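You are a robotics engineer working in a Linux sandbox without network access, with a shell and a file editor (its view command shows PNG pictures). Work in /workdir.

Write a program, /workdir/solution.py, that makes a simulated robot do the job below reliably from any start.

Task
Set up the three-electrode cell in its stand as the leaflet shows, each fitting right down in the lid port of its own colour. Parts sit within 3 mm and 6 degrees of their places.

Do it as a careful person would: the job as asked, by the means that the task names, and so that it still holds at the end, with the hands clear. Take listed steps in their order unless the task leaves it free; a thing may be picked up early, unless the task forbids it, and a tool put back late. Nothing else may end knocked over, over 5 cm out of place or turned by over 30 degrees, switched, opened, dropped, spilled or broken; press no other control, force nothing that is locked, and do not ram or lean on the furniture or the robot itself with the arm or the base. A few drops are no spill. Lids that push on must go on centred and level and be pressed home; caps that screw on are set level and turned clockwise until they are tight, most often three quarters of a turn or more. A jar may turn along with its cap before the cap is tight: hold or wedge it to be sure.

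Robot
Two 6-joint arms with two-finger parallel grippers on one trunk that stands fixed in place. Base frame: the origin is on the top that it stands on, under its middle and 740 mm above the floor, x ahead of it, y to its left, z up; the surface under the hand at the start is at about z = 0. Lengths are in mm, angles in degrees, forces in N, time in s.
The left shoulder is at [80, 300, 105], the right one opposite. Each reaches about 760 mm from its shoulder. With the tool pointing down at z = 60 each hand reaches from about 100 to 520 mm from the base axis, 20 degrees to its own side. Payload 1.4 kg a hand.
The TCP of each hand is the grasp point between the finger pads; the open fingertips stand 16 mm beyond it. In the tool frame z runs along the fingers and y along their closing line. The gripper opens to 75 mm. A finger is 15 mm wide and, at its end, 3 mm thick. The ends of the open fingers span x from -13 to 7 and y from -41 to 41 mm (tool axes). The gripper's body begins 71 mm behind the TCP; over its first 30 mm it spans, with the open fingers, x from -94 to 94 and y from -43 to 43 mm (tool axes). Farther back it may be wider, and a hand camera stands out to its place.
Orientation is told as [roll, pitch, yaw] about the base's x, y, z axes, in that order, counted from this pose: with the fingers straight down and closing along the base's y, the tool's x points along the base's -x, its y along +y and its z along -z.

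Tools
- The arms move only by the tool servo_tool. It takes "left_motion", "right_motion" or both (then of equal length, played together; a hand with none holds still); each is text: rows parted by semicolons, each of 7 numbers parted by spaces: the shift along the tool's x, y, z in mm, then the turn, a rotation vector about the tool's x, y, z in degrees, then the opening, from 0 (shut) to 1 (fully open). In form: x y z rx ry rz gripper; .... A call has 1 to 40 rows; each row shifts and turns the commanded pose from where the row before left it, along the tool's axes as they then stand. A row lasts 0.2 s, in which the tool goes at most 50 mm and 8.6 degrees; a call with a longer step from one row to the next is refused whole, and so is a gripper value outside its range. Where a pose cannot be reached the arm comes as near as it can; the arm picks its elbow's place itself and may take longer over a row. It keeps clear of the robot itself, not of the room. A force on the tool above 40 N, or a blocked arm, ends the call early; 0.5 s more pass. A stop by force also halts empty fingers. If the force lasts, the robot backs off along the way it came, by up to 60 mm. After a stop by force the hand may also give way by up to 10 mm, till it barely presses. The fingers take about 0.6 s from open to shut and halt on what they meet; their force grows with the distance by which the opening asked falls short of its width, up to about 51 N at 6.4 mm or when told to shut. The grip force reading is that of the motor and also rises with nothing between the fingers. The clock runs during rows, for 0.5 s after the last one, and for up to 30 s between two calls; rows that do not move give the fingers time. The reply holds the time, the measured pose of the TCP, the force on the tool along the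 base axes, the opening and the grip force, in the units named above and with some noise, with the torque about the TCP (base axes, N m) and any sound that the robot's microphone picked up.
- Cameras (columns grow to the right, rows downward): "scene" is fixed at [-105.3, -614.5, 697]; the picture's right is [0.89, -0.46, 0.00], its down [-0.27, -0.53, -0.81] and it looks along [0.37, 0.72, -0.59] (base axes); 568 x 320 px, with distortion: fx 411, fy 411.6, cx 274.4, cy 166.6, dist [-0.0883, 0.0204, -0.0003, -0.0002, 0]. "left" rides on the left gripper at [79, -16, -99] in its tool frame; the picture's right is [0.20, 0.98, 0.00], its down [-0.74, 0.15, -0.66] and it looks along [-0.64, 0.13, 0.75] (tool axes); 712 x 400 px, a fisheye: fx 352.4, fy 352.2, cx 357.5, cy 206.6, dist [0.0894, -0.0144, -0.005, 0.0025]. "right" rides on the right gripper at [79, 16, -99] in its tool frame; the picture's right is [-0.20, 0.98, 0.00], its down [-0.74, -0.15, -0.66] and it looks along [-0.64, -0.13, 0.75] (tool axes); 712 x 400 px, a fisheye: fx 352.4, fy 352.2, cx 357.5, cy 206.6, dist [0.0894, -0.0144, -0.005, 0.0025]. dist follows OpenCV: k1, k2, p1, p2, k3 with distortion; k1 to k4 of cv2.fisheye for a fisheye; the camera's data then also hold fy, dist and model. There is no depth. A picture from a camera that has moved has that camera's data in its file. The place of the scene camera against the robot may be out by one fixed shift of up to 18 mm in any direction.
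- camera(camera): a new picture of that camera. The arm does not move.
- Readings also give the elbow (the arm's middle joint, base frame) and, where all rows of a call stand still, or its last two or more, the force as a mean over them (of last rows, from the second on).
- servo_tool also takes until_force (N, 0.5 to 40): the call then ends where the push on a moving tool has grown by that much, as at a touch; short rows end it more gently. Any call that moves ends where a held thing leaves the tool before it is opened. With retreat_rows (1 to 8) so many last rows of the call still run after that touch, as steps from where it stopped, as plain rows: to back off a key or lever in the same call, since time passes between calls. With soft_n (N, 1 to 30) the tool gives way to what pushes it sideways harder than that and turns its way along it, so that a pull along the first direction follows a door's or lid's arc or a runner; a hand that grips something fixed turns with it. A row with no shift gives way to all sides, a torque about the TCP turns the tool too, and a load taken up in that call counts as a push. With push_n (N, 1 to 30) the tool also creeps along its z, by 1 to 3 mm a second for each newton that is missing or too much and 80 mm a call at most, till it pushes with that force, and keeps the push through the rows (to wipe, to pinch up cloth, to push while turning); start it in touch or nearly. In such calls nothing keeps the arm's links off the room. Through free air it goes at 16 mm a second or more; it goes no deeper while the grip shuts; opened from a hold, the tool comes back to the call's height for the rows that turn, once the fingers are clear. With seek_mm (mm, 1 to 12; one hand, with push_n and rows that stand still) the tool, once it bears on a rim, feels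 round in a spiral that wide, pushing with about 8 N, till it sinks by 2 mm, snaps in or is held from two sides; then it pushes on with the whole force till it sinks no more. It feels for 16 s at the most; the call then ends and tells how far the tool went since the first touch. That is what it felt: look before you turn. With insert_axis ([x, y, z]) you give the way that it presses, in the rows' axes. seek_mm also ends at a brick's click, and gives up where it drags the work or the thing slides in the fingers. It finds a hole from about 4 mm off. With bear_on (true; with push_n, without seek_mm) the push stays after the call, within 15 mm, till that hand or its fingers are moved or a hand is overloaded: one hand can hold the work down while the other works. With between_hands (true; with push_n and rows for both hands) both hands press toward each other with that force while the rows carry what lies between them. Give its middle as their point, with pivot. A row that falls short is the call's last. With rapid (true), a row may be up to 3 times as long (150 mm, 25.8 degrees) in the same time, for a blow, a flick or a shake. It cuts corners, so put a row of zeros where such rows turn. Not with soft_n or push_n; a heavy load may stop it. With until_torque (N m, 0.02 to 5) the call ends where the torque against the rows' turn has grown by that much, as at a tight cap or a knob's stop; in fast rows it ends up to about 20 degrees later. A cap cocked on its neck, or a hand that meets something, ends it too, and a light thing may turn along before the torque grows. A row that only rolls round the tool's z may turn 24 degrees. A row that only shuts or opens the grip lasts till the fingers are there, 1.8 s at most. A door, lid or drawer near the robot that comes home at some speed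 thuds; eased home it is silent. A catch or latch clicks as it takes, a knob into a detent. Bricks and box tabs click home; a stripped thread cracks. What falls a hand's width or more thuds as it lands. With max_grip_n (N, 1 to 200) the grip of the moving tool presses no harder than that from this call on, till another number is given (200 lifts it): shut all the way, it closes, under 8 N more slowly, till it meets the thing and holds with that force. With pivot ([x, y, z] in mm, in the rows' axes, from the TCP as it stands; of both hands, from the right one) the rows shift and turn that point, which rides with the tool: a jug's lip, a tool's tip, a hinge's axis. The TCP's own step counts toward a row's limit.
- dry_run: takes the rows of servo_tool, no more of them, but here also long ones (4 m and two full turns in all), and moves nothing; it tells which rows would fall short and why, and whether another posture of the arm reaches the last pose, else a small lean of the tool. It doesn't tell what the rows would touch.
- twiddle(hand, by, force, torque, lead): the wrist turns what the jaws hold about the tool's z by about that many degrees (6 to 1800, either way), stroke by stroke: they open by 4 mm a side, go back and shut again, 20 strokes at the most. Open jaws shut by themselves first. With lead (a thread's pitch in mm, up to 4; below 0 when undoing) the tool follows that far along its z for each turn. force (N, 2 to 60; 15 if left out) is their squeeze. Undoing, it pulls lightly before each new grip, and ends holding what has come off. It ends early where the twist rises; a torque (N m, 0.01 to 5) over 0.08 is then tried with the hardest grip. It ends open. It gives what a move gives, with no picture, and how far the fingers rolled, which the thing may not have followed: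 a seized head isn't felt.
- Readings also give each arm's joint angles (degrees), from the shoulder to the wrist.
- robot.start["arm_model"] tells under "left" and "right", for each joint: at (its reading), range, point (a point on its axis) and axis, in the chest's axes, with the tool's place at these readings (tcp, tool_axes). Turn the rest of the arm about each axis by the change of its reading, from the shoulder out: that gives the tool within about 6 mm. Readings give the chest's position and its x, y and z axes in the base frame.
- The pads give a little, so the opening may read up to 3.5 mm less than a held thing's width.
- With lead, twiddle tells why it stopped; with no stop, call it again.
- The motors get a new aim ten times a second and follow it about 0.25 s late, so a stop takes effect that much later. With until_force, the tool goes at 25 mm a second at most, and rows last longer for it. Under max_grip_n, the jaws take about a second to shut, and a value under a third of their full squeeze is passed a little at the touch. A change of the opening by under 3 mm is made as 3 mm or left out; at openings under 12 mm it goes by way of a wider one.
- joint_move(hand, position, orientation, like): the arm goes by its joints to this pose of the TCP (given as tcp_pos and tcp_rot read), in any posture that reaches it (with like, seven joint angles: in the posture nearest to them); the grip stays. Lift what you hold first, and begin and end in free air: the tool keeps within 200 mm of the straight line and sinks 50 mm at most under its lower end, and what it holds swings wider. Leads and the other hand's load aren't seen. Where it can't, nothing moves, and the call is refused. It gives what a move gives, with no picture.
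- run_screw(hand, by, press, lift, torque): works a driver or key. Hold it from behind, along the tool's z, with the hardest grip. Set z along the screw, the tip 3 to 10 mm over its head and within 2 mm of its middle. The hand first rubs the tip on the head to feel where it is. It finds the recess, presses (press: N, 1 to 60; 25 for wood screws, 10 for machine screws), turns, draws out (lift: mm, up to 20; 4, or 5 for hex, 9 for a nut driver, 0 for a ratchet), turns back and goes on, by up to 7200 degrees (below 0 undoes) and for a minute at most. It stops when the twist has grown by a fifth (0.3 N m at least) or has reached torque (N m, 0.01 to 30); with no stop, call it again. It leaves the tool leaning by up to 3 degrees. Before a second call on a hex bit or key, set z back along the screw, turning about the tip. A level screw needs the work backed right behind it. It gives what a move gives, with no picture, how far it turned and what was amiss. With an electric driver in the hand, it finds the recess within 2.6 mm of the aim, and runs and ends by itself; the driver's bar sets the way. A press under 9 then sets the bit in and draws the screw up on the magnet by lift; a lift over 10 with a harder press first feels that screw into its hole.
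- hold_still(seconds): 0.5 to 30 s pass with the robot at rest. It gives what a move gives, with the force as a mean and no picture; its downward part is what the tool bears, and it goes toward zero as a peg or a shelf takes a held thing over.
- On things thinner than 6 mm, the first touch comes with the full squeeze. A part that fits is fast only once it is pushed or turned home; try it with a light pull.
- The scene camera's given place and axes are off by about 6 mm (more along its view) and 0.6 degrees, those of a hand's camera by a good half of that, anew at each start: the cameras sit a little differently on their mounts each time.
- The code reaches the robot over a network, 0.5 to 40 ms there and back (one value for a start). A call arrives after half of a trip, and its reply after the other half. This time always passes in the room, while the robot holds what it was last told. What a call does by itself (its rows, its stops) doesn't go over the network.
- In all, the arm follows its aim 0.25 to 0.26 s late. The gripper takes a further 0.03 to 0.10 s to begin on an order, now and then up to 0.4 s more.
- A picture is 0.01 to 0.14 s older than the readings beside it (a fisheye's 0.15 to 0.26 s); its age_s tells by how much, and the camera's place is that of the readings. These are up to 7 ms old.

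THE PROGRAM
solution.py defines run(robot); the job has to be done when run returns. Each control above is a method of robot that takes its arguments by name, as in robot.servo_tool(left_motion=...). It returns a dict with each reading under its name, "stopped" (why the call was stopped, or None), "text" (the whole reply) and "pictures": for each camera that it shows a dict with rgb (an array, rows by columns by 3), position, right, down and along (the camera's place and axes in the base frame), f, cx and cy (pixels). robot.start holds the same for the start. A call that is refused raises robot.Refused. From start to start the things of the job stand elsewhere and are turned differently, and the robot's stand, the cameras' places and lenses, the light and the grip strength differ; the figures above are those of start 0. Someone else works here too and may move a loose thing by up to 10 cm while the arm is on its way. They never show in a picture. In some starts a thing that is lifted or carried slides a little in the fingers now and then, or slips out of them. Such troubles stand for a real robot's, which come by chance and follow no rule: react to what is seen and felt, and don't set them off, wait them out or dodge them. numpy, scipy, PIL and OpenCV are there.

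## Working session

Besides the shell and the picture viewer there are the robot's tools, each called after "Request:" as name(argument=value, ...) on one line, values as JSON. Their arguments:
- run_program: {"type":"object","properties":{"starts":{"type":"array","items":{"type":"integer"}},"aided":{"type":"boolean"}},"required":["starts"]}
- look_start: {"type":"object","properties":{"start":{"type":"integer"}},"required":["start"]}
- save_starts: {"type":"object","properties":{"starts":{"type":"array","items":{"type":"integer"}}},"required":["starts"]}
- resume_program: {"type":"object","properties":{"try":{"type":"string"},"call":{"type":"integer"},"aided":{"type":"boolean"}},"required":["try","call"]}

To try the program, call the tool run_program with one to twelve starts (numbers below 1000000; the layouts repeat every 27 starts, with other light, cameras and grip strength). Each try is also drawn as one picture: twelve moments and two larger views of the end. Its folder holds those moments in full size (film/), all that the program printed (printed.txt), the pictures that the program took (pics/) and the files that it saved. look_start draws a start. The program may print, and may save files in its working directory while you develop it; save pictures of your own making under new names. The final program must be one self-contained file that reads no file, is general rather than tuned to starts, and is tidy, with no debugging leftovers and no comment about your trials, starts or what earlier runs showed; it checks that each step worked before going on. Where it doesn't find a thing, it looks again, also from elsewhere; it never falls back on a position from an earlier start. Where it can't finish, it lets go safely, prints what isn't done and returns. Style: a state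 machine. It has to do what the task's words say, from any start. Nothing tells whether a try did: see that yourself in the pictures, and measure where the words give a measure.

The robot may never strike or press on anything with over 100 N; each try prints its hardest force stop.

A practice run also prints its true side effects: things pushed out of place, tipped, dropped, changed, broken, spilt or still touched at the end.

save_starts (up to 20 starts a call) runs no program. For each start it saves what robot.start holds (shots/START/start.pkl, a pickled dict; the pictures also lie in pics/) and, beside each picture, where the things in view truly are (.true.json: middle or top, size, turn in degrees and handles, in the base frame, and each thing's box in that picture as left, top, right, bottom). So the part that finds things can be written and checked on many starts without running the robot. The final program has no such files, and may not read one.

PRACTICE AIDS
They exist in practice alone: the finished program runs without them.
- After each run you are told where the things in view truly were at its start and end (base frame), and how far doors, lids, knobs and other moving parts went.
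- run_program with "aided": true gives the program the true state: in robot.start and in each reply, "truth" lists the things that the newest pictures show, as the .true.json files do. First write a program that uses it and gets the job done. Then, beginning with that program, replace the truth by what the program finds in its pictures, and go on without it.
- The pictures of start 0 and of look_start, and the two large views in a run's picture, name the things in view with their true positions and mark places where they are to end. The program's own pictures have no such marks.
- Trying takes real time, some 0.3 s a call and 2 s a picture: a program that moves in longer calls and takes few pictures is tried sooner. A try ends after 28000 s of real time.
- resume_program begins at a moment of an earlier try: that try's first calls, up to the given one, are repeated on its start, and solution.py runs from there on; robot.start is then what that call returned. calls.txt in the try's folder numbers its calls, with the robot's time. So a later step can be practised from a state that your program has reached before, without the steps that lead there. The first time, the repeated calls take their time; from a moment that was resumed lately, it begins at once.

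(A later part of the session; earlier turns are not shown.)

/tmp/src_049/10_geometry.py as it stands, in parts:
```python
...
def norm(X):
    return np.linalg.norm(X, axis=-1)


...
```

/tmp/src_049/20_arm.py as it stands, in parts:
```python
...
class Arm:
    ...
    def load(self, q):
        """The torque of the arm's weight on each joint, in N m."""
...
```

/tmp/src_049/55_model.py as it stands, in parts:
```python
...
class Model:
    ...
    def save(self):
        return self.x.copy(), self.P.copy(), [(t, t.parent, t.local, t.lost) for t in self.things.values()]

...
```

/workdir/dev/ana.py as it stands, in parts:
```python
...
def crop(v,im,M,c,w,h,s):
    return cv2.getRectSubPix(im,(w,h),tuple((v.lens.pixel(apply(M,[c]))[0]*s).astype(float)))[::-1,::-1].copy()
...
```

Request:
run_program(starts=[7010])

```text
start 7010: the program ran to its end; ended at 536 s after 232 calls; force stops 0; side effects: none; picture: runs/050_start7010/film.png
truly, at the start (base frame, mm): cell stand middle [225.0, -234.0, 18.0], turned -57.0 degrees; glass cell middle [202.0, -50.0, 35.0], turned -111.0 degrees; cell lid middle [313.0, -67.0, 10.0], turned -12.0 degrees; port stopper middle [291.0, -459.0, 77.0], turned -90.0 degrees; gas tube middle [291.0, -539.0, 66.0], turned -90.0 degrees; counter electrode middle [292.0, -379.0, 73.0], turned -90.0 degrees; reference electrode middle [291.0, -499.0, 80.0], turned -90.0 degrees; working electrode middle [291.0, -419.0, 87.0], turned -83.0 degrees; electrode holder middle [291.0, -459.0, 39.0], turned -90.0 degrees; box of nitrile gloves middle [610.0, 250.0, 33.0], turned -86.0 degrees; leaflet middle [467.0, -371.0, 133.0], turned -92.0 degrees
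truly, at the end (base frame, mm): cell stand middle [225.0, -234.0, 18.0], turned -57.0 degrees; glass cell middle [225.0, -234.0, 50.0], turned -170.0 degrees; cell lid middle [225.0, -234.0, 85.0], turned -58.0 degrees; port stopper middle [210.0, -243.0, 94.0], turned 21.0 degrees; gas tube middle [239.0, -225.0, 83.0], turned 32.0 degrees; counter electrode middle [215.0, -220.0, 90.0], turned -68.0 degrees; reference electrode middle [234.0, -249.0, 97.0], turned -31.0 degrees; working electrode middle [225.0, -234.0, 104.0], turned -32.0 degrees; electrode holder middle [291.0, -459.0, 39.0], turned -90.0 degrees; leaflet middle [467.0, -371.0, 133.0], turned -92.0 degrees; box of nitrile gloves middle [610.0, 250.0, 33.0], turned -86.0 degrees
The cell is set up.
todo [] calls 232 pics 85 real 760 cpu 91 MB 346 {'ser': 546, 'cam': 125}
```

```bash
cd /workdir && cp /tmp/final_049.py solution.py; ls runs/049_start7010 | head; ls runs/049_start7010/pics | wc -l; ls runs/049_start7010/pics | tail -8; cut -c1-220 runs/049_start7010/calls.txt | sed -n '100,185p'; cat dev/t82.py; cat dev/t83.py
```

```text
calls.txt
film
film.png
pics
printed.txt
solution.py
232
335_left.json
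335_left.png
337_right.json
337_right.png
339_left.json
339_left.png
342_right.json
342_right.png
100 221.2 s servo_tool
101 224.2 s servo_tool
102 224.2 s camera
103 224.5 s camera
104 229.5 s servo_tool
105 229.5 s camera
106 231.1 s servo_tool
107 231.2 s camera
108 234.4 s servo_tool
109 237.0 s servo_tool
110 241.3 s servo_tool
111 251.3 s servo_tool
112 251.4 s camera
113 256.7 s servo_tool
114 256.7 s camera
115 259.7 s servo_tool
116 259.7 s camera
117 260.1 s camera
118 262.0 s servo_tool
119 264.8 s servo_tool
120 266.5 s servo_tool
121 269.5 s servo_tool
122 269.5 s camera
123 271.6 s servo_tool
124 274.8 s servo_tool
125 274.8 s camera
126 277.0 s servo_tool
127 278.6 s servo_tool
128 278.6 s camera
129 281.4 s servo_tool
130 281.4 s camera
131 284.3 s servo_tool
132 284.4 s camera
133 284.7 s camera
134 286.6 s servo_tool
135 289.4 s servo_tool
136 289.4 s camera
137 291.6 s servo_tool
138 294.9 s servo_tool
139 294.9 s camera
140 297.2 s servo_tool
141 298.7 s servo_tool
142 298.8 s camera
143 301.8 s servo_tool
144 301.8 s camera
145 304.7 s servo_tool
146 304.7 s camera
147 305.2 s camera
148 307.1 s servo_tool
149 310.0 s servo_tool
150 310.0 s camera
151 312.1 s servo_tool
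152 315.4 s servo_tool
153 315.4 s camera
154 317.6 s servo_tool
155 319.2 s servo_tool
156 319.2 s camera
157 322.1 s servo_tool
158 322.1 s camera
159 325.0 s servo_tool
160 325.0 s camera
161 325.5 s camera
162 327.5 s servo_tool
163 330.3 s servo_tool
164 330.3 s camera
165 332.5 s servo_tool
166 335.9 s servo_tool
167 335.9 s camera
168 338.2 s servo_tool
169 339.8 s servo_tool
170 339.8 s camera
171 342.6 s servo_tool
172 342.7 s camera
173 345.6 s servo_tool
174 345.6 s camera
175 346.0 s camera
176 348.0 s servo_tool
177 350.7 s servo_tool
178 352.5 s servo_tool
179 355.4 s servo_tool
180 357.1 s servo_tool
181 359.9 s servo_tool
182 359.9 s camera
183 361.9 s servo_tool
184 365.1 s servo_tool
185 365.1 s camera
# cell pose against the stand in the pictures of a run without a log
from off import *
from PIL import Image
run='042_start5025'
class A:
    def __init__(s,pic,real,width): s.C=camera_pose(pic); s.real=real; s.width=width
    def lens_seat(s): return s.real.lens_seat()
    def hand(s): return s.C@inv(s.lens_seat())
j,_=job_at('043_start5025',28)
arms={a.side:a for a in j.arms}
W=upright(285,345,0,163*RAD)
ims=[];labs=[]
for n,width in [('020_left',56.3),('023_right',0),('025_right',0),('026_left',56.3),('030_right',0),('034_right',0),('037_right',0),('041_right',0),('048_right',0),('052_left',75),('053_right',0),('055_right',0),('058_right',0),('064_left',75)]:
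    pic=json.load(open(f'/workdir/runs/{run}/pics/{n}.json')); pic['rgb']=np.array(Image.open(f'/workdir/runs/{run}/pics/{n}.png').convert('RGB'))
    real=arms[n[4:]]; a=A(pic,real,width); v=View(pic,a)
    # correction of the reading, from the logged run
    best=None
    for k in range(4):
        M=inv(a.C)@W; S=spread_about(inv(M),np.array([5,5,5,3,3,3]))
        f=Fit(v,SHAPES['stand'],M,S); f=Fit(v,SHAPES['stand'],f.M,S/9)
        if best is None or f.support>best.support: best=f
    f=best; out=[]
    for z in np.arange(15,110,6):
        for lx,ly in ((0,0),(0,6),(0,-6),(6,0),(-6,0)):
            L=shift([0,0,z])@turn(0,lx*RAD)@turn(1,ly*RAD)
            c=Fit(v,SHAPES['cell'],f.M@L,sig(2,2,3,3,3,0.01))
            if c.count>30 and hasattr(c,'E'): out.append((c.good.sum()+(c.good&(c.looks==LINE)).sum(),c))
    im=draw(v,f.M,f.E,f.good,3)
    if out:
        out.sort(key=lambda t:-t[0]); c=out[0][1]; R=inv(W[:3,:3].T@np.eye(3) if 0 else np.eye(4))@W@inv(f.M)@c.M
        print(n,'stand %.2f'%f.support,'cell %.2f line %.2f n%d'%(c.support,c.backing(LINE),c.count),'foot',(R[:3,3]-[285,345,15.2]).round(1),'axis deg',(R[:2,2]/RAD).round(1))
        draw(v,c.M,c.E,c.good,3,im)
    ims.append(crop(v,im,f.M,[0,0,55],400,450,3)); labs.append(n)
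mont(ims,'/tmp/m.png',4,1,labs)
from off import *
from PIL import Image
run='042_start5025'
class A:
    def __init__(s,pic,real,width): s.C=camera_pose(pic); s.real=real; s.width=width
    def lens_seat(s): return s.real.lens_seat()
    def hand(s): return s.C@inv(s.lens_seat())
j,_=job_at('043_start5025',28)
arms={a.side:a for a in j.arms}
W=upright(285,345,0,163*RAD)
def load(n,width):
    pic=json.load(open(f'/workdir/runs/{run}/pics/{n}.json')); pic['rgb']=np.array(Image.open(f'/workdir/runs/{run}/pics/{n}.png').convert('RGB'))
    a=A(pic,arms[n[4:]],width); v=View(pic,a)
    M=inv(a.C)@W; S=spread_about(inv(M),np.array([5,5,5,3,3,3]))
    f=max((Fit(v,SHAPES['stand'],Fit(v,SHAPES['stand'],M,S).M,S/9) for _ in range(3)),key=lambda f:f.support)
    return a,v,f
a,v,f=load('020_left',56.3); c=Fit(v,SHAPES['cell'],f.M@shift([1,0,77]),sig(2,2,3,3,3,.01)); print(c.support); Mc=c.M
print('hand axis',a.hand()[:3,2])
a,v,f=load('026_left',56.3); print('hand axis',a.hand()[:3,2])
c=Fit(v,SHAPES['cell'],Mc,sig(1,1,1,1,1,.01)); R=W@inv(f.M)@c.M
print(c.support,c.backing(LINE),'foot',(R[:3,3]-[285,345,15.2]).round(1),'axis deg',(R[:2,2]/RAD).round(1), unsmall(inv(Mc)@c.M)/UNITS)
```

```bash
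cd /workdir && cat src/60_eyes.py
```

```text
# ---------------------------------------------------------------- looking

def doubt(*sigma):
    """The covariance of a small pose with these deviations in mm and degrees."""
    return np.diag(np.square(sigma * UNITS))


def resting(M, spread):
    """The covariance, in its own axes, of a thing that rests at M and has the covariance spread along the table."""
    R = np.kron(np.eye(2), M[:3, :3])
    return R.T @ (spread + doubt(0, 0, 0.5, 1.5, 1.5, 0) * (M[2, 3] > 1)) @ R


def settling(thing, W):
    """The covariance of a thing that was spotted on the table at W. A fallen lid may lean on something."""
    return resting(W, ON_TABLE) + doubt(0, 0, 4, 12, 12, 0) * (thing.fell and thing.name == "lid")


ON_TABLE = doubt(100, 100, 0.1, 0.03, 0.03, 10)
IN_HOLE = doubt(0.3, 0.3, 0.15, 0.5, 0.5, 0.01)
NUDGED = doubt(4, 4, 0, 0, 0, 4)
SPOTTED = doubt(5, 5, 0, 0, 0, 2.5)
BLUR = doubt(0.25, 0.25, 0.25, 0.1, 0.1, 0.1)
# Places on a long side of the stand, in three rows: 93 where the label would be, then bare ones on either hand.
LETTERING = np.array([(x, 55, z) for x in np.r_[-30:31:2, -58:-43:2, 44:59:2] for z in (7, 8.5, 10)])
BY_HOLES = np.vstack([circle(6, 0, 6, at) for at in PORTS.values()])
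# How the cell may come to rest on the stand: wedged or leaning in the ring, or upright in it, on it or beside it.
LEANS = [shift([x, 0, z]) @ turn(1, lean * RAD) @ shift([0, 0, -35])
         for x, z, lean in ((4.6, 57, 9), (7, 59, 15), (9, 60, 21), (11, 60, 27), (13.3, 57, 53.5), (12.3, 57, 58.5))]
PERCHES = [(turn(2, yaw * RAD) @ M, spread_about(inv(M), np.array([1.1, 1.1, 0.8, 1.5, 1.5, 6])))
           for yaw in range(0, 360, 15) for M in LEANS]
PERCHES += [(shift(at), doubt(5, 5, 0.3, 0.5, 0.5, 0)) for at in np.vstack(
    [circle(13, 35, 6), circle(27, 35, 12), mirrored([(0, 0, 15), (67, 16, 15), (62, 34, 15), (50, 49, 15)])])]
BENCH = np.array([[0, -680], [680, 680]])
# The score at which a thing counts as spotted, and the support at which its fit holds.
FOUND = dict(stand=0.6, lid=0.8, cell=0.55, rack=0.5, **dict.fromkeys(PORTS, 0.6))
SUPPORT = dict(stand=0.55, lid=0.6, cell=0.45, black=0.58, yellow=0.55, red=0.6, blue=0.6, green=0.62)


class Eyes:
    """Takes pictures and keeps the model up to date with what they show."""

    def __init__(self, robot, model):
        self.robot, self.model, self.things = robot, model, model.things
        self.label, self.leaflet_score, self.album, self.view = 0.0, 0.0, [], None
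        self.spots = np.mgrid[60:620:40, -640:641:40, 20:21].reshape(3, -1).T.astype(float)
        self.unseen = {name: np.ones(len(self.spots)) for name in FOUND}
        for arm in model.arms:
            self.seat_camera(View(robot.start["pictures"][arm.side], arm, fingers=True))
            self.find_leaflet(View(robot.start["pictures"][arm.side], arm))

    def seat_camera(self, view):
        """Finds where the camera sits on the hand from the fingers that it sees."""
        def fingers(x):
            return inv(view.arm.lens_seat(x[..., view.arm.slot]))

        fit = Fit(view, fingers_shape(view.arm.width), *self.model.expect(fingers))
        if fit.support > 0.6:
            self.model.update(fingers, fit.M, fit.information, fit.pull)

    def oriented(self, arm):
        """Whether the arm's camera knows which way is up."""
        spread = self.model.expect(lambda x: inv(self.model.eye(arm, x)))[1]
        return spread[3, 3] + spread[4, 4] < (1.3 * RAD) ** 2

    def look(self, arm):
        """Takes a picture. Returns, for the things that should show in it, whether they did."""
        self.model.age()
        view = self.view = View(self.robot.camera(camera=arm.side)["pictures"][arm.side], arm)
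        seen = {}
        for name in ("stand", "lid", "rack", "cell", *PORTS):
            thing = self.things[name]
            if name not in ("stand", "lid") and not self.oriented(arm):
                break
            if name not in seen and not thing.lost:
                seen.update(self.track(view, thing))
            if thing.parent is None and (thing.lost or thing.fell or seen.get(name) is False):
                seen.update(self.find(view, thing))
        if self.oriented(arm):
            for name, weights in self.unseen.items():
                weights[self.covers(view.lens, self.model.eye(arm), self.things[name].fell)] *= 0.2
        if len(self.album) < 10:
            self.find_leaflet(view)
        return seen

    def covers(self, lens, eyes, fallen):
        """Which places of the table a camera at eyes shows well enough. A fallen thing takes a close, steep look."""
        steep = unit(eyes[..., None, :3, 3] - self.spots)[..., 2] > 0.75
        return lens.shows(eyes, self.spots, 50, 400) & steep if fallen else lens.shows(eyes, self.spots, 35, 540)

    def find_leaflet(self, view):
        """Places the leaflet by this picture and all before it together, for each one shows only a part of it."""
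        leaflet, views = self.things["leaflet"], []
        spots, yaws, _ = leaflet.shape.stances[0]
        self.album.append((view.arm, view.arm.q, view.lens, {look: view.likeness[look] for look, _ in spots}))
        blocks = self.model.blocks([thing for thing in self.things.values() if thing is not leaflet])
        for arm, q, lens, maps in self.album:
            if self.oriented(arm):
                eye, hidden = arm.hand(q) @ arm.lens_seat(), np.uint8(lens.hidden)
                for x, y, yaw, a, b, r, top in blocks:
                    X = apply(inv(eye) @ upright(x, y, 0, yaw), mirrored([(a + r, b + r, 0), (a + r, b + r, top)]))
                    if X[:, 2].min() > 0:
                        cv2.fillConvexPoly(hidden, cv2.convexHull(np.int32(lens.pixel(X))), 1)
                views.append((lens, eye, maps, hidden > 0))
        found = views and candidates(views, spots, yaws, (250, -680), (580, 680), 8, 0.5)
        if found and found[0][0] > 0.7:
            self.leaflet_score = found[0][0]
            self.model.put(leaflet, None, found[0][1], NUDGED)

    def unhidden(self, eyes, points, but):
        """Which points no thing hides from their eyes."""
        free = np.ones(len(points), bool)
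        for other in self.things.values():
            if other is not but and other.placed():
                M = inv(self.model.pose(other))
                free &= ~other.shape.hides(apply(M, points), apply(M, eyes), 0.3)
        return free

    def free_sight(self, arm, eye, points, but):
        """Which points are hidden from an arm's camera at eye neither by a thing nor by an arm."""
        free = self.unhidden(eye[None], points, but)
        for each in self.model.arms:
            free &= ~each.hides(each.q, points, eye[None], each is not arm)
        return free

    def fit(self, view, thing, M, spread):
        """Fits a thing from the guess M, and notes whether enough of it shows and whether the fit holds."""
        eye = self.model.eye(view.arm)
        fit = Fit(view, (LYING_SHAPES if lying(eye @ M) else SHAPES)[thing.name], M, spread + BLUR,
                  lambda X: self.free_sight(view.arm, eye[:3, 3], apply(eye, X), thing))
        fit.shows = fit.count >= 18 and (thing.name in PORTS or fit.share > 0.25)
        fit.holds = fit.shows and fit.support > SUPPORT[thing.name] and fit.surprise < 30
        if thing.name == "stand":
            fit.holds &= fit.backing(DARK, otherwise=1) > 0.25  # Its ring fits at any turn; only its plate tells.
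        return fit

    def sighting(self, view, thing):
        """A thing's pose in the camera's frame, as a function of the state."""
        return lambda x: inv(self.model.eye(view.arm, x)) @ self.model.pose(thing, x)

    def take_in(self, view, thing, fit):
        """Updates the model by a fit."""
        self.model.update(self.sighting(view, thing), fit.M, fit.information, fit.pull)
        if thing.name == "stand" and all(self.things[name].placed() for name in FOUND):
            self.read_label(view, fit.M)
        return {thing.name: True}

    def track(self, view, thing):
        """Looks for a thing where it should be, and if it is not there, as far off as it may have slid."""
        if not thing.placed():
            return {}
        if thing.name == "rack":
            seen = {}
            for name in sorted(self.model.children(thing), key=SUPPORT.get, reverse=True):
                seen.update(self.track(view, self.things[name]))
            return {**seen, "rack": sum(seen.values()) >= len(seen) / 2} if seen else {}
        M, spread = self.model.expect(self.sighting(view, thing))
        if norm(M[:3, 3]) > (800 if thing.name == "stand" else 480):
            return {}
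        fit = self.fit(view, thing, M, spread)
        if fit.shows and not fit.holds:
            fit = self.follow_slip(view, thing, fit, M, spread)
        if fit.holds:
            return self.take_in(view, thing, fit)
        return {thing.name: False} if fit.count >= 30 and (thing.name in PORTS or fit.share > 0.5) else {}

    def follow_slip(self, view, thing, fit, M, spread):
        """After a fit at M has failed, looks as far off as the thing may have slid. Returns the fit to go by."""
        slack, slips = self.model.slack(thing), [np.eye(4)]
        held_glass = thing.name == "cell" and isinstance(thing.parent, Arm)
        if held_glass:
            slips += [*shift(np.outer([-15, -30], UP)), *inv(thing.local) @ turn(1, [-0.2, 0.2]) @ thing.local]
        fits = [self.fit(view, thing, M @ slip, spread + slack) for slip in slips]
        for each in fits if held_glass else ():
            # Glass is so faint that it seems to be where it is not, above all from aside. So this takes a plain view.
            each.holds &= each.count > 90 and each.support > (0.5 if view.arm is thing.parent else 0.58)
        best = np.argmax([each.holds * (each.support - 0.1 * (k > 0)) for k, each in enumerate(fits)])
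        if fits[best].holds and (best or fit.surprise > 20 or fits[best].support > fit.support + 0.18):
            thing.local = thing.local @ slips[best]
            self.model.loosen(thing, slack)
            return fits[best]
        fit.holds = fits[best].holds
        return fit

    def spot(self, view, thing):
        """Poses at which a thing may rest on the table: all over it, or around the place that it has left."""
        was = None if thing.local is None else self.model.pose(thing)
        region = BENCH if thing.lost else was[:2, 3] + [[-140], [140]]
        heads = [(LOOKS[n], [(SLOTS[n], 0, RACK_TOP + k * HEAD_TOP[n]) for k in (0.3, 0.6, 0.85)])
                 for n in self.model.children(thing) if thing.name == "rack"]
        picture = view.lens, self.model.eye(view.arm), view.likeness, view.lens.hidden
        for spots, yaws, poses in thing.shape.stances[:None if thing.fell else 1]:
            for score, W in candidates([picture], spots + heads, yaws, *region, 3):
                for pose in W @ np.array(poses) if score > FOUND[thing.name] and not self.crowded(thing, W) else ():
                    # The stand looks much the same both ways round, so it keeps the way that it had.
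                    about = thing.name == "stand" and was is not None and pose[:2, 0] @ was[:2, 0] < 0
                    yield pose @ turn(2, np.pi * about)

    def find(self, view, thing):
        """Looks for a thing on the table and takes the pose that fits best."""
        if thing.name == "rack":
            return self.find_rack(view, thing)
        fits = [(self.fit_afresh(view, thing, W), W) for W in self.spot(view, thing)]
        fits = [(fit, W) for fit, W in fits if fit.holds]
        fits.sort(key=lambda pair: -pair[0].support - pair[0].backing(LINE, ROD))
        if thing.fell: note("      found", [(round(f.support, 2), round(f.backing(LINE, ROD), 2), f.count, W[:3, 3].round(), W[:3, 2].round(1)) for f, W in fits]) #DEV
        if not fits:
            return self.find_perched(view, thing) if thing.lost and thing.fell else {}
        fit, W = fits[0]
        if thing.lost or not self.agrees(view, thing, fit):
            self.model.put(thing, None, W, settling(thing, W))
        return self.take_in(view, thing, fit)

    def find_rack(self, view, rack):
        """The rack is known by two or more of the fittings in it."""
        for W in list(self.spot(view, rack)):
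            saved, M = self.model.save(), inv(self.model.eye(view.arm)) @ W
            self.model.put(rack, None, W, ON_TABLE)
            self.model.update(self.sighting(view, rack), M, np.linalg.pinv(SPOTTED))
            seen = self.track(view, rack)
            if seen.get("rack") and sum(seen.values()) > min(2, len(self.model.children(rack))):
                return seen
            self.model.restore(saved)
        return {}

    def find_perched(self, view, thing):
        """Looks whether the cell has come to rest somewhere on the stand."""
        stand, fits = self.things["stand"], []
        for local, play in PERCHES if thing.name == "cell" and stand.placed() else ():
            M, spread = self.model.expect(lambda x: self.sighting(view, stand)(x) @ local)
            fit = self.fit(view, thing, M, spread + play)
            whole = fit.share > 0.8 and fit.count > 150 and fit.support > 0.5
            if fit.surprise < 13 and (whole or fit.share > 0.5 and fit.support > 0.6 and fit.backing(LINE) > 0.65):
                fits.append((fit.support + fit.backing(LINE), fit, local, play))
        note("      perched", [(round(f.support, 2), round(f.backing(LINE), 2), L[:3, 3].round()) for _, f, L, _ in fits]) #DEV
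        if not fits:
            return {}
        _, fit, local, play = max(fits, key=lambda found: found[0])
        self.model.put(thing, stand, local, play)
        return self.take_in(view, thing, fit)

    def fit_afresh(self, view, thing, W):
        """Fits a thing that was spotted at W: its bearing is known then, its distance and lean hardly."""
        M, spread = self.model.expect(lambda x: inv(self.model.eye(view.arm, x)) @ W)
        sight = unit(inv(M)[:3, 3])
        bearing = np.zeros((6, 6))
        bearing[:3, :3] = (np.eye(3) - np.outer(sight, sight)) / 4 ** 2
        spread = np.linalg.inv(np.linalg.inv(spread + settling(thing, W)) + bearing)
        fit = self.fit(view, thing, M, spread)
        fit = self.fit(view, thing, fit.M, spread / 4) if fit.support > 0.25 and fit.surprise < 30 else fit
        if thing.name in PORTS:
            fit.holds &= fit.share > 0.5 and fit.count > 30 and fit.support > 0.8
        elif lying(W):
            # Only its graduation tells which end of a lying cell is open. An overturned lid has plain holes.
            fit.holds &= fit.share > 0.7 and fit.support > 0.7 and fit.backing(LINE, DARK) > 0.83
            fit.holds &= thing.name != "lid" or view.read(view.likeness[PALE], apply(fit.M, BY_HOLES)).mean() > 190
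        else:
            # Only its plate tells how the stand is turned, and only its colours how the lid is.
            telling = dict(stand=[DARK], lid=[RED, BLUE, YELLOW]).get(thing.name, [])
            fit.holds &= fit.share > 0.5 and fit.count > 60 and all(fit.backing(look) > 0.45 for look in telling)
        return fit

    def turn_to_colours(self, lid):
        """Turns a held lid by the quarter at which it fits the latest picture best."""
        M, quarters = self.sighting(self.view, lid)(self.model.x), turn(2, np.arange(4) * np.pi / 2)
        best = max(quarters, key=lambda Q: self.fit(self.view, lid, M @ Q, doubt(4, 4, 4, 3, 3, 4)).support)
        self.model.put(lid, lid.parent, lid.local @ small(self.model.x[lid.slot]) @ best, doubt(2, 2, 2, 3, 3, 3))

    def agrees(self, view, thing, fit):
        """Whether a fit agrees with where the thing is thought to be."""
        M, spread = self.model.expect(self.sighting(view, thing))
        d = unsmall(inv(M) @ fit.M)
        return d @ np.linalg.solve(np.eye(6) + fit.information @ (spread + BLUR), fit.information @ d) < 25

    def crowded(self, thing, W):
        """Whether another known thing already stands at W."""
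        blocks = self.model.blocks([t for t in self.things.values() if t.root() is not thing and t.name != "leaflet"])
        return block_gaps(blocks, W[:3, 3]) < 15

    def long_side(self, arm, lens, eye, W):
        """For an arm's camera at eye and the stand at W: the long side that faces it (the sign of its y), and how
        legible that is: 0 if it is hidden or seen too flat, 1 or more if it is plain."""
        side = np.sign((inv(W) @ eye)[1, 3])
        points = apply(W, LETTERING * [1, side, 1])
        uv = lens.pixel(apply(inv(eye), points))
        tall = side * np.linalg.det([unit(uv[48] - uv[45]), (uv[47] - uv[45]) / 3])
        clear = tall > 0.3 and lens.usable(uv).all()
        clear = clear and self.free_sight(arm, eye[:3, 3], points, self.things["stand"]).all()
        return side, clear * (tall - 0.3) / 0.3

    def read_label(self, view, M):
        """Weighs up whether the stand's label is on the long side towards its -y (above 0) or on the other. Both its
        halves are a little lighter than the ends of that side; a greater contrast is something in the way."""
        eye = self.model.eye(view.arm)
        side, legible = self.long_side(view.arm, view.lens, eye, eye @ M)
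        level = view.read(view.rgb, apply(M, LETTERING * [1, side, 1])).mean(1)
        halves = np.array([level[:45].mean(), level[48:93].mean()]) - level[93:].mean()
        self.label -= side * min(legible, 1) * np.interp(halves, [-14, -8, 5, 17, 60, 75], [0, -1, -1, 1, 1, 0]).mean()
```

```bash
cd /workdir && ls runs/049_start7010/pics | grep png | tr '\n' ' '; echo; cut -c1-100 runs/049_start7010/calls.txt | sed -n '186,310p' | awk '{printf "%s:%s:%s  ", $1,$2,substr($4,1,3)}'; cat runs/049_start7010/pics/342_right.json
```

```text
000_left.png 000_right.png 000_scene.png 005_left.png 008_right.png 010_left.png 013_right.png 016_right.png 018_right.png 028_right.png 031_left.png 033_left.png 034_right.png 038_left.png 042_left.png 043_right.png 046_left.png 047_right.png 051_right.png 052_left.png 055_right.png 058_left.png 060_right.png 064_right.png 066_right.png 075_right.png 078_left.png 080_left.png 081_right.png 084_left.png 088_left.png 090_left.png 094_right.png 095_left.png 097_right.png 099_right.png 108_right.png 111_left.png 113_left.png 114_right.png 117_left.png 121_left.png 123_left.png 126_right.png 127_left.png 130_right.png 132_right.png 138_right.png 140_left.png 142_left.png 143_right.png 149_left.png 152_left.png 155_right.png 158_left.png 160_left.png 161_right.png 164_left.png 167_left.png 171_right.png 173_left.png 175_left.png 176_right.png 179_left.png 183_left.png 186_right.png 188_left.png 190_left.png 191_right.png 194_left.png 198_left.png 201_right.png 203_left.png 205_left.png 206_right.png 214_left.png 217_left.png 221_left.png 224_right.png 225_left.png 227_right.png 234_right.png 236_left.png 238_left.png 240_left.png 243_left.png 250_left.png 258_left.png 261_left.png 264_left.png 267_right.png 268_left.png 271_right.png 276_right.png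 278_left.png 280_left.png 283_left.png 285_left.png 292_left.png 296_left.png 299_left.png 302_right.png 303_left.png 305_right.png 311_right.png 313_left.png 315_left.png 322_left.png 326_left.png 329_left.png 332_right.png 333_left.png 335_left.png 337_right.png 339_left.png 342_right.png 
186:368.9:ser  187:371.4:ser  188:371.5:cam  189:373.6:ser  190:376.9:ser  191:376.9:cam  192:377.2:cam  193:380.4:ser  194:380.4:cam  195:383.7:ser  196:386.4:ser  197:390.5:ser  198:399.8:ser  199:406.2:ser  200:406.2:cam  201:413.1:ser  202:413.1:cam  203:416.3:ser  204:416.4:cam  205:419.9:ser  206:419.9:cam  207:426.7:ser  208:426.7:cam  209:428.9:ser  210:431.8:ser  211:433.6:ser  212:436.3:ser  213:438.0:ser  214:440.8:ser  215:440.8:cam  216:442.8:ser  217:445.5:ser  218:447.3:ser  219:450.2:ser  220:451.9:ser  221:454.6:ser  222:454.7:cam  223:456.8:ser  224:459.9:ser  225:459.9:cam  226:464.0:ser  227:466.5:ser  228:466.6:cam  229:468.4:ser  230:471.7:ser  231:471.7:cam  232:472.1:cam  233:478.6:ser  234:478.6:cam  235:482.1:ser  236:484.6:ser  237:488.7:ser  238:496.1:ser  239:496.1:cam  240:499.2:ser  241:499.2:cam  242:502.5:ser  243:502.5:cam  244:506.8:ser  245:506.9:cam  246:514.6:ser  247:514.6:cam  248:516.7:ser  249:519.4:ser  250:521.2:ser  251:523.9:ser  252:525.6:ser  253:528.3:ser  254:528.4:cam  255:530.5:ser  256:533.8:ser  257:533.9:cam  258:537.9:ser  259:540.4:ser  260:540.4:cam  261:542.4:ser  262:545.8:ser  263:545.8:cam  264:546.1:cam  265:549.9:ser  266:550.0:cam  267:553.4:ser  268:556.0:ser  269:560.1:ser  270:568.4:ser  271:568.4:cam  272:580.4:ser  273:580.5:cam  274:583.3:ser  275:583.3:cam  276:585.5:ser  277:588.2:ser  278:590.0:ser  279:592.9:ser  280:594.6:ser  281:597.3:ser  282:597.4:cam  283:599.5:ser  284:602.9:ser  285:602.9:cam  286:606.9:ser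  287:609.4:ser  288:609.4:cam  289:611.3:ser  290:614.7:ser  291:614.7:cam  292:614.9:cam  293:619.0:ser  294:619.0:cam  295:625.2:ser  296:625.2:cam  297:628.7:ser  298:628.7:cam  299:632.9:ser  300:632.9:cam  301:635.2:ser  302:637.8:ser  303:639.7:ser  304:642.2:ser  305:644.1:ser  306:646.7:ser  307:653.6:ser  308:658.2:ser  {"position": [207.4, -367.6, 233.3], "right": [-0.8151, 0.471, -0.3373], "down": [-0.0888, 0.4737, 0.8762], "along": [0.5725, 0.7442, -0.3443], "f": 352.4, "cx": 357.5, "cy": 206.6, "fy": 352.2, "dist": [0.0894, -0.0144, -0.005, 0.0025], "model": "fisheye", "age_s": 0.161}
```

```bash
cd /workdir && cat src/55_model.py; cat src/20_arm.py
```

```text
# ---------------------------------------------------------------- where everything is

class Thing:
    """A part of the job. Its pose is kept relative to its parent: the table (None), another thing or an arm."""

    def __init__(self, name, slot):
        self.name, self.shape, self.slot = name, SHAPES[name], slot
        self.parent, self.local = None, None
        self.lost, self.fell = True, False

    def root(self):
        """The thing at the bottom of the pile that this one belongs to."""
        return self.parent.root() if isinstance(self.parent, Thing) else self

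    def placed(self):
        return not self.lost and not self.root().lost


class Model:
    """A Kalman filter over the errors of both arms and the poses of all things."""

    def __init__(self, arms):
        n = len(ERROR_MEAN)
        self.arms = arms
        self.things = {name: Thing(name, slice(2 * n + 6 * k, 2 * n + 6 * k + 6)) for k, name in enumerate(SHAPES)}
        self.x = np.r_[ERROR_MEAN, ERROR_MEAN, np.zeros(6 * len(SHAPES))]
        self.P = np.diag(np.r_[ERROR_SIGMA, ERROR_SIGMA, np.zeros(6 * len(SHAPES))] ** 2)
        self.last = {arm: arm.q for arm in arms}
        for k, arm in enumerate(arms):
            arm.slot = slice(k * n, k * n + n)
            arm.error = self.x[arm.slot]
            self.update(lambda x: self.pose(arm, x), arm.tcp, np.diag([3.5 ** -2] * 3 + [0] * 3))

    def pose(self, node, x=None):
        """The pose of a thing or of a tool in the base frame, for the state x or a stack of states."""
        x = self.x if x is None else x
        if node is None:
            return np.eye(4)
        if isinstance(node, Arm):
            return node.true_frames(node.q, x[..., node.slot])[-1]
        return self.pose(node.parent, x) @ node.local @ small(x[..., node.slot])

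    def eye(self, arm, x=None):
        """The pose of an arm's camera in the base frame."""
        return self.pose(arm, x) @ arm.lens_seat(None if x is None else x[..., arm.slot])

    def linearise(self, predict, M, x):
        """How far predict(x) is from M, as a small pose, and how that changes with x."""
        d = unsmall(inv(M) @ predict(x + np.vstack([0 * x, 1e-5 * np.eye(len(x))])))
        return d[0], (d[1:] - d[0]).T / 1e-5

    def expect(self, predict):
        """A pose that follows from the state, and its covariance."""
        M = predict(self.x)
        H = self.linearise(predict, M, self.x)[1]
        return M, H @ self.P @ H.T

    def update(self, predict, M, information, pull=np.zeros(6)):
        """Takes in that the pose predict(state) was measured as M."""
        damp = np.linalg.inv(np.eye(6) + information * (0.08 * UNITS) ** 2)
        information, pull, x = damp @ information, damp @ pull, self.x
        for _ in range(3):
            d, H = self.linearise(predict, M, x)
            gain = self.P @ H.T @ np.linalg.inv(np.eye(6) + information @ H @ self.P @ H.T)
            x = self.x + gain @ (pull - information @ (d + H @ (self.x - x)))
        self.x[:] = x
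        self.P -= gain @ information @ H @ self.P
        self.P = (self.P + self.P.T) / 2

    def age(self):
        """Lets the unexplained rest of each arm's error fade with the way that the arm has come."""
        for arm in self.arms:
            if self.last[arm] is not arm.q:
                keep = np.exp(-(effort(arm.q - self.last[arm]) / RAD + 2) / 45)
                k = arm.slot.start + np.r_[REST, STRAY]
                self.x[k] *= keep
                self.P[k] *= keep
                self.P[:, k] *= keep
                self.P[k, k] += (1 - keep ** 2) * ERROR_SIGMA[np.r_[REST, STRAY]] ** 2
                self.last[arm] = arm.q

    def put(self, thing, parent, local, spread):
        """Forgets all about a thing's pose and starts from this one."""
        thing.parent, thing.local, thing.lost = parent, local, False
        self.x[thing.slot] = self.P[thing.slot] = self.P[:, thing.slot] = 0
        self.loosen(thing, spread)

    def loosen(self, thing, spread):
        """Adds to the covariance of a thing's pose."""
        self.P[thing.slot, thing.slot] += spread

    def slack(self, thing):
        """How far a thing may slide unnoticed on the table, in its seat or in the fingers."""
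        if isinstance(thing.parent, Arm):
            return spread_about(inv(thing.local), np.array([2, 0.2, 3, 0.4, 5, 0.4])) + doubt(0, 0, 2, 0, 0, 2)
        if thing.parent is None:
            return resting(thing.local, NUDGED)
        return doubt(0.4, 0.4, 0.2, 1, 1, 4 * (thing.name == "lid"))

    def children(self, parent):
        return [name for name, thing in self.things.items() if thing.parent is parent and not thing.lost]

    def blocks(self, things):
        """Blocks (x, y, yaw, half length, half width, rounding, top) around those things that stand somewhere."""
        blocks = []
        for thing in things:
            if thing.local is not None and thing.root().local is not None and thing.root().parent is None:
                M = self.pose(thing)
                for y, a, b, r, top in thing.shape.blocks:
                    x, y, z = apply(M, [(0, y, top)])[0]
                    blocks.append((x, y, yaw_of(M), a, b, r, max(z, M[2, 3]) + r * norm(M[2, :2])))
        return blocks

    def save(self):
        return self.x.copy(), self.P.copy(), [(t, t.parent, t.local, t.lost) for t in self.things.values()]

    def restore(self, saved):
        self.x[:], self.P[:] = saved[:2]
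        for thing, *state in saved[2]:
            thing.parent, thing.local, thing.lost = state


# ---------------------------------------------------------------- the arms

# From each joint to the next, the joints' axes, and which of the seven readings they are.
LINKS = np.array([[0, 0, 0], [20, 0, 105], [0, 0, 264], [-60, 0, 245], [0, 0, 74], [0, 0, 0.]])
AXES = (2, 1, 1, 1, 0, 2)
USED = [0, 1, 3, 4, 5, 6]
TOOL = np.array([44.1, 0, 166.3])
OPEN = 75.0
RUN_UP = 18
WRIST_LAG = 0.09
DRAG_PER_LOAD = np.array([0, 0.4, 0, 0.7, 1.5, 0])
# The links as balls: x, y, z, radius.
LINK_BALLS = {
    0: [(0, 0, 35, 48), (20, 0, 105, 50)],
    1: [(0, 0, z, 40) for z in (60, 110, 160, 210)] + [(0, 0, 264, 46)],
    2: [(-60, 0, z, 38) for z in (40, 90, 140, 190, 245)],
    3: [(-35, 0, 35, 36), (-60, 0, 74, 42)],
}
# Cuts through a finger: z, near x, far x, thickness.
FINGER = np.array([[16, 6.7, -5.5, 2.8], [8, 7.2, -11.6, 3.9], [0, 7.6, -17.8, 5], [-10, 8, -25.4, 7.5],
                   [-22, 9, -35, 13], [-38, 10, -50, 20], [-58, 12, -75, 28]])
# Link, centre and mass in kg.
MASSES = ((1, (0, 0, 130), 1.2), (2, (-50, 0, 130), 1.0), (3, (-40, 0, 60), 0.45), (5, (0, 0, 70), 0.9))

# What sets the true arm apart from its readings: the base's pose, the joints' zeros, their play and their give under
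# load, the camera's seat, and a rest in the joints and at the tool that changes as the arm moves.
BASE, ZERO, PLAY, GIVE, SEAT, REST = (slice(k, k + 6) for k in range(0, 36, 6))
STRAY = slice(36, 39)
ERROR_UNITS = np.r_[UNITS, [RAD] * 18, UNITS, [RAD] * 6, 1, 1, 1]
ERROR_MEAN = ERROR_UNITS * np.r_[0, 0, 0, 0, -0.9, 0, [0] * 6, 0, 0.3, 0, 0.25, 0.2, 0,
                                 0, 0.04, 0.06, 0.3, 0.4, 0, [0] * 15]
ERROR_SIGMA = ERROR_UNITS * np.r_[20, 20, 12, 0.5, 0.6, 0.3, 1.2, 0.8, 1.2, 3.5, 3, 3, 0, 0.15, 0.1, 0.15, 0.15, 0.2,
                                  0, 0.05, 0.1, 0.4, 0.4, 0.4, 1.8, 1.8, 4.2, 0.35, 0.35, 0.35,
                                  0.1, 0.1, 0.12, 0.2, 0.2, 0.2, 0.6, 0.6, 0.6]


class Arm:
    """One arm: its kinematics, its shape, and moves that make up for the friction of its joints."""

    def __init__(self, robot, side):
        self.robot, self.side, self.other = robot, side, None
        model = robot.start["arm_model"][side]
        self.mirror = model["axis"][0][2]
        self.base = np.array(model["point"][0]) * [1, 1, 0]
        ends = (np.array(model["range"])[USED].T - [0, 0, 0, 0, 90, 0]) * RAD
        ends[:, [0, 4, 5]] *= self.mirror
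        self.ends = np.sort(ends, 0)
        self.low = np.maximum(self.ends[0], np.array([-115, -50, 32, -180, -180, -180]) * RAD)
        self.high = np.minimum(self.ends[1], np.array([115, 180, 180, 180, 180, 180]) * RAD)
        self.read(robot.start)
        self.mount = inv(self.tcp) @ camera_pose(robot.start["pictures"][side])
        self.error = ERROR_MEAN.copy()
        self.aim = self.tcp
        self.opening = min(self.width / OPEN, 1)
        self.sag = np.zeros(6)
        self.drag = np.array([0.45, 0.32, 0.85, 0.52, 0.55, 0.65]) * RAD
        self.doubt = np.tile(np.diag([0.5, 0.2]) ** 2, (6, 1, 1))

    def read(self, reply):
        """Takes over the readings of a reply."""
        self.reply = reply #DEV
        self.tcp = shift(reply[self.side + "_tcp_pos"])
        rotation = Rotation.from_euler("xyz", reply[self.side + "_tcp_rot"], degrees=True)
        self.tcp[:3, :3] = rotation.as_matrix() * [-1, 1, -1]
        joints = (np.array(reply[self.side + "_joint angles"])[USED] - [0, 0, 0, 0, 90, 0]) * RAD
        joints[[0, 4, 5]] *= self.mirror
        solved = self.ik(self.tcp)
        self.q = solved if np.abs(solved - joints).max() < RAD else joints
        self.width = reply[self.side + "_gripper_width"]
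        self.force = np.array(reply[self.side + "_contact_force"]) #DEV

    def frames(self, q):
        """The frames of the six links and of the tool, as the readings have them."""
        M, out = shift(self.base), []
        for j in range(6):
            M = M @ shift(LINKS[j]) @ turn(AXES[j], q[..., j])
            out.append(M)
        return out + [M @ shift(TOOL)]

    def fk(self, q):
        return self.frames(q)[-1]

    def load(self, q):
        """The torque of the arm's weight on each joint, in N m."""
        frames, load = self.frames(q), np.zeros(q.shape)
        for link, centre, mass in MASSES:
            at = apply(frames[link], [centre])[..., 0, :]
            for j in range(1, link + 1):
                lever, axis = at - frames[j][..., :3, 3], frames[j][..., :3, AXES[j]]
                load[..., j] += 0.00981 * mass * (lever[..., 0] * axis[..., 1] - lever[..., 1] * axis[..., 0])
        return load

    def true_frames(self, q, error=None):
        """Where the links and the tool really are at the readings q."""
        error = self.error if error is None else error
        load = self.load(q)
        bent = q + error[..., ZERO] + error[..., REST]
        bent = bent + error[..., PLAY] * np.tanh(load / 0.1) + error[..., GIVE] * load
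        seat = shift(self.base + error[..., STRAY]) @ small(error[..., BASE]) @ shift(-self.base)
        return [seat @ M for M in self.frames(bent)]

    def hand(self, q=None):
        """Where the tool really is, now or at the readings q."""
        return self.true_frames(self.q if q is None else q)[-1]

    def lens_seat(self, error=None):
        """The camera's pose in the tool frame."""
        return self.mount @ small((self.error if error is None else error)[..., SEAT])

    def solve(self, T):
        """The readings at which the tool really is at T."""
        aim = T
        for _ in range(4):
            q = self.ik(aim)
            aim = aim @ inv(self.hand(np.nan_to_num(q))) @ T
        return np.where(np.isnan(q), q, self.ik(aim))

    def ik(self, T):
        """Joint angles with the elbow up; NaN where the pose is out of reach."""
        R = T[..., :3, :3]
        wrist = T[..., :3, 3] - R @ TOOL - self.base
        pan = np.arctan2(wrist[..., 1], wrist[..., 0])
        R = turn(2, -pan)[..., :3, :3] @ R
        pitch = np.arctan2(R[..., 0, 2], R[..., 2, 2]) % (2 * np.pi)
        u = norm(wrist[..., :2]) - LINKS[1, 0] - LINKS[4, 2] * np.sin(pitch)
        v = wrist[..., 2] - LINKS[1, 2] - LINKS[4, 2] * np.cos(pitch)
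        a, b = norm(LINKS[2:4])
        with np.errstate(invalid="ignore"):
            bend = np.arccos((u * u + v * v - a * a - b * b) / (2 * a * b))
        shoulder = np.arctan2(u, v) - np.arctan2(b * np.sin(bend), a + b * np.cos(bend))
        elbow = bend - np.arctan2(LINKS[3, 0], LINKS[3, 2])
        return np.stack([pan, shoulder, elbow, pitch - shoulder - elbow, -np.arcsin(np.clip(R[..., 1, 2], -1, 1)),
                         np.arctan2(R[..., 1, 0], R[..., 1, 1])], -1)

    def spare(self, q):
        """How far the joints are from their ends, in degrees, and the wrist from coming over the base."""
        pitch = np.cumsum(q[..., 1:4], -1)
        radius = LINKS[1, 0] + np.sin(pitch) @ LINKS[2:5, 2] + np.cos(pitch) @ LINKS[2:5, 0]
        spare = np.minimum(np.minimum(q - self.low, self.high - q).min(-1) / RAD, (radius - 70) / 3)
        return np.nan_to_num(spare, nan=-99)

    def hand_balls(self, width):
        """The gripper as balls (x, y, z, radius) in the tool frame."""
        balls = [(-44, 0, z, 35) for z in (-170, -140, -110)]
        balls += [(x, y, -80, 21) for x in (-72, -44, -16) for y in (-28, 0, 28)]
        eye = self.mount[:3, 3]
        balls += [(*(eye + k * ([-15, 0, -125] - eye)), r) for k, r in ((0, 19), (0.3, 12), (0.55, 12), (0.8, 12))]
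        for z, near, far, thick in FINGER:
            r = thick / 2
            for x in np.linspace(near - r, far + r, 2 if z > 10 else 3):
                balls += [(x, side * (width / 2 + r), min(z, 16 - r), r) for side in (-1, 1)]
        return np.array(balls, float)

    def balls(self, frames, in_hand):
        """The links and the balls that ride with the tool, in the base frame: centres and radii."""
        groups = [(frames[j], np.array(b, float)) for j, b in LINK_BALLS.items()] + [(frames[-1], in_hand)]
        return (np.concatenate([apply(M, b[:, :3]) for M, b in groups], -2),
                np.concatenate([b[:, 3] for _, b in groups]))

    def hides(self, q, points, eyes, with_hand=True):
        """Which points the arm at the readings q hides from their eyes."""
        frames = self.true_frames(q)
        balls = self.hand_balls(self.width)
        centres, radii = self.balls(frames, balls[(balls[:, 3] > 8) & with_hand])
        way, to = (points - eyes)[:, None], centres - eyes[:, None]
        t = np.clip((way * to).sum(-1) / (way * way).sum(-1), 0, 1)
        hidden = (norm(t[..., None] * way - to) < radii).any(1)
        x, y, z = apply(inv(frames[-1]), points[:, None] - unit(way) * np.arange(1, 110, 2)[:, None]).T
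        near, far, thick = (np.interp(-z, -FINGER[:, 0], FINGER[:, k]) for k in (1, 2, 3))
        inside = (z < 17) & (z > -75) & (x < near + 1) & (x > far - 1)
        inside &= np.abs(np.abs(y) - (self.width + thick) / 2 - 1) < thick / 2 + 0.5
        return hidden | inside.any(0) & with_hand

    def play(self, poses, **options):
        """Sends commanded poses, one to a row, or to several where the step is too long for one."""
        poses = np.concatenate([self.aim[None], poses])
        steps = unsmall(inv(poses[:-1]) @ poses[1:]) / UNITS
        pieces = np.maximum(norm(steps[:, :3]) // 48, norm(steps[:, 3:]) // 8.4).astype(int)
        poses = np.concatenate([between(a, b, n + 2)[1:] for a, b, n in zip(poses, poses[1:], pieces)])
        for first in range(0, len(poses), 40):
            chunk = np.concatenate([self.aim[None], poses[first:first + 40]])
            steps = unsmall(inv(chunk[:-1]) @ chunk[1:]) / UNITS
            rows = "; ".join(" ".join("%.4f" % v for v in (*step, self.opening)) for step in steps)
            try:
                reply = self.robot.servo_tool(**{self.side + "_motion": rows}, **options)
            except self.robot.Refused as refusal:
                raise Trouble("a move of the %s arm was refused (%s)" % (self.side, refusal))
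            self.read(reply)
            if norm(reply[self.other.side + "_tcp_pos"] - self.other.tcp[:3, 3]) > 0.8:
                self.other.read(reply)
            self.aim = chunk[-1]
            if reply["stopped"] or "out of reach" in reply["text"]:
                self.aim = self.fk(self.q + self.sag)
                self.doubt[:, 0, 0] += 0.5
                raise Trouble("the %s arm stopped short (%s)" % (self.side, reply["stopped"] or "out of reach"))

    def paced(self, path, speed, dwell=0):
        """Rows along a dense line of joint angles at speed (mm/s), easing in and out, with dwell more at each point."""
        poses = self.fk(path)
        steps = unsmall(inv(poses[:-1]) @ poses[1:])
        rows = np.maximum(norm(steps[:, :3]) / (0.2 * speed), norm(steps[:, 3:]) / (min(7.5, 0.1 * speed) * RAD))
        along = np.r_[0, np.cumsum(rows + dwell + 1e-9)]
        count = int(np.ceil(along[-1]))
        pace = np.r_[0.35, 0.7, np.ones(count - 2), 0.7, 0.35] if count > 2 else np.ones(count)
        return np.transpose([np.interp(np.cumsum(pace) / pace.sum() * along[-1], along, joint) for joint in path.T])

    def follow(self, path, speed, free=True):
        """Runs along a dense line of joint angles and rests at its end. Each joint is led by its friction, and the
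        slow wrist by its lag. A move that ends in free air teaches what the friction is."""
        start, goal = self.q, path[-1]
        path = np.vstack([start, path])
        edge, lead = start.copy(), np.zeros_like(path)
        for k in range(1, len(path)):
            moved = np.abs(path[k] - edge) > 0.06 * RAD
            lead[k] = np.where(moved, np.sign(path[k] - edge), lead[k - 1])
            edge = np.where(moved, path[k], edge)
        if speed < 50:
            lead = np.where(lead != 0, lead, lead[np.argmax(lead != 0, 0), np.arange(6)])
        lead *= 1 + DRAG_PER_LOAD * np.abs(self.load(path))
        push = path + lead * self.drag
        if speed < 50:
            rows = [push[0], self.paced(push, speed)]
        else:
            ways = unit(np.diff(path, axis=0))
            rows = [self.paced(push, speed, 1.5 * norm(np.diff(ways, axis=0, prepend=ways[:1])))]
        rows = np.vstack(rows + [push[-1]] * 3 + [goal])
        rows[:-1, 3:] += WRIST_LAG / 0.2 * np.diff(rows[:, 3:], axis=0)
        self.play(self.fk(np.clip(rows + self.sag, self.ends[0] + 0.3 * RAD, self.ends[1] - 0.3 * RAD)))
        if free:
            self.learn(goal - self.q, lead[-1], np.abs(goal - start).max() / RAD)

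    def learn(self, miss, way, travel):
        """Updates each joint's sag and friction from what it missed its goal by."""
        for j in np.flatnonzero(way):
            self.doubt[j] += np.diag([0.055 ** 2 + min(0.007 * travel, 0.2) ** 2, 0.01 ** 2])
            h = np.array([1, way[j]])
            gain = self.doubt[j] @ h / (h @ self.doubt[j] @ h + 0.3 ** 2)
            self.doubt[j] -= np.outer(gain, h @ self.doubt[j])
            change = gain * np.clip(miss[j], -1.5 * RAD, 1.5 * RAD)
            self.sag[j] += change[0]
            self.drag[j] = np.clip(self.drag[j] + change[1], 0.05 * RAD, 2 * RAD)

    def slide(self, T, speed, free=True):
        """Takes the tool along a straight line to the true pose T."""
        here = self.hand()
        step = unsmall(inv(here) @ T) / UNITS
        path = self.solve(between(here, T, int(max(norm(step[:3]) / 3, norm(step[3:]))) + 2)[1:])
        if self.spare(path).min() < min(self.spare(self.q), 0) - 2:
            raise Trouble("the %s arm cannot reach there" % self.side)
        self.follow(path, speed, free)

    def stroke(self, T, point, axis, beyond=0):
        """Backs off against axis and runs in again, so that a point on the tool comes to rest where the tool at T has
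        it, or passes there and goes on beyond. Joints start with a jerk, so each gets a run-up or is left alone."""
        line = self.solve(shift(np.r_[-RUN_UP, np.linspace(0, beyond, 6)][:, None] * axis) @ T)
        if self.spare(line).min() < -2:
            raise Trouble("the %s arm cannot reach there" % self.side)
        goal, run = line[1].copy(), line[1] - line[0]
        tip = self.hand(goal + np.vstack([np.zeros(6), 1e-4 * np.eye(6)])) @ shift(point)
        J = (unsmall(inv(tip[0]) @ tip[1:]) * [1, 1, 1, 25, 25, 25]).T / 1e-4
        idle = np.abs(run) < 0.25 * RAD
        for still in (idle, idle & (np.arange(6) > 3), idle & False):
            change = np.where(still, self.q - goal, 0)
            change[~still] = np.linalg.lstsq(J[:, ~still], -J @ change, rcond=1e-3)[0]
            if norm(J @ change) < 0.35:
                break
        goal += change
        run = np.where(still, 0, np.where(idle, 1, np.sign(run)) * np.maximum(np.abs(run), RAD))
        path = goal - np.linspace(1, 0, 9)[1:, None] * run
        if beyond:
            path = np.vstack([path, goal + np.where(idle, 0, line[2:] - line[1])])
        self.follow(np.linspace(self.q, goal - run, 6)[1:], 60)
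        self.follow(path, 25, free=not beyond)

    def grip(self, width, force=200):
        """Sets the jaws and waits for them."""
        self.opening = min(width / OPEN, 1)
        self.play(np.array([self.aim] * (8 if width == 0 else 4)), max_grip_n=force)


def camera_pose(picture):
    u, _, vt = np.linalg.svd(np.array([picture["right"], picture["down"], picture["along"]], float).T)
    M = shift(picture["position"])
    M[:3, :3] = u @ vt
    return M
```

```bash
cd /workdir && cat > dev/t93.py <<'E'
import sys,json,numpy as np,cv2
from PIL import Image, ImageDraw
run=sys.argv[1]; P=np.array(eval(sys.argv[2]),float); names=sys.argv[3].split(','); half=int(sys.argv[4]) if len(sys.argv)>4 else 80
ims=[]
for n in names:
    import glob
    f=glob.glob(f'/workdir/runs/{run}/pics/{n}_*.png')[0]
    c=json.load(open(f[:-3]+'json')); im=Image.open(f).convert('RGB')
    X=np.array([c['right'],c['down'],c['along']])@(P-c['position'])
    K=np.array([[c['f'],0,c['cx']],[0,c['fy'],c['cy']],[0,0,1]])
    u,v=cv2.fisheye.projectPoints(X.reshape(1,1,3),np.zeros(3),np.zeros(3),K,np.array(c['dist']))[0][0,0]
    t=im.crop((int(u-half),int(v-half),int(u+half),int(v+half))).resize((400,400),Image.BICUBIC)
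    ImageDraw.Draw(t).text((4,4),f.split('/')[-1]+' d=%.0f'%np.linalg.norm(X),fill=(255,255,0)); ims.append(t)
cols=4; rows=-(-len(ims)//cols); M=Image.new('RGB',(400*cols,400*rows))
for k,t in enumerate(ims): M.paste(t,(400*(k%cols),400*(k//cols)))
M.save('/tmp/m.png')
E
python3 dev/t93.py 049_start7010 "(228,-232,115)" 138,140,142,143,149,152,160,161,164,167,214,217 85
```

```text
(no output)
```

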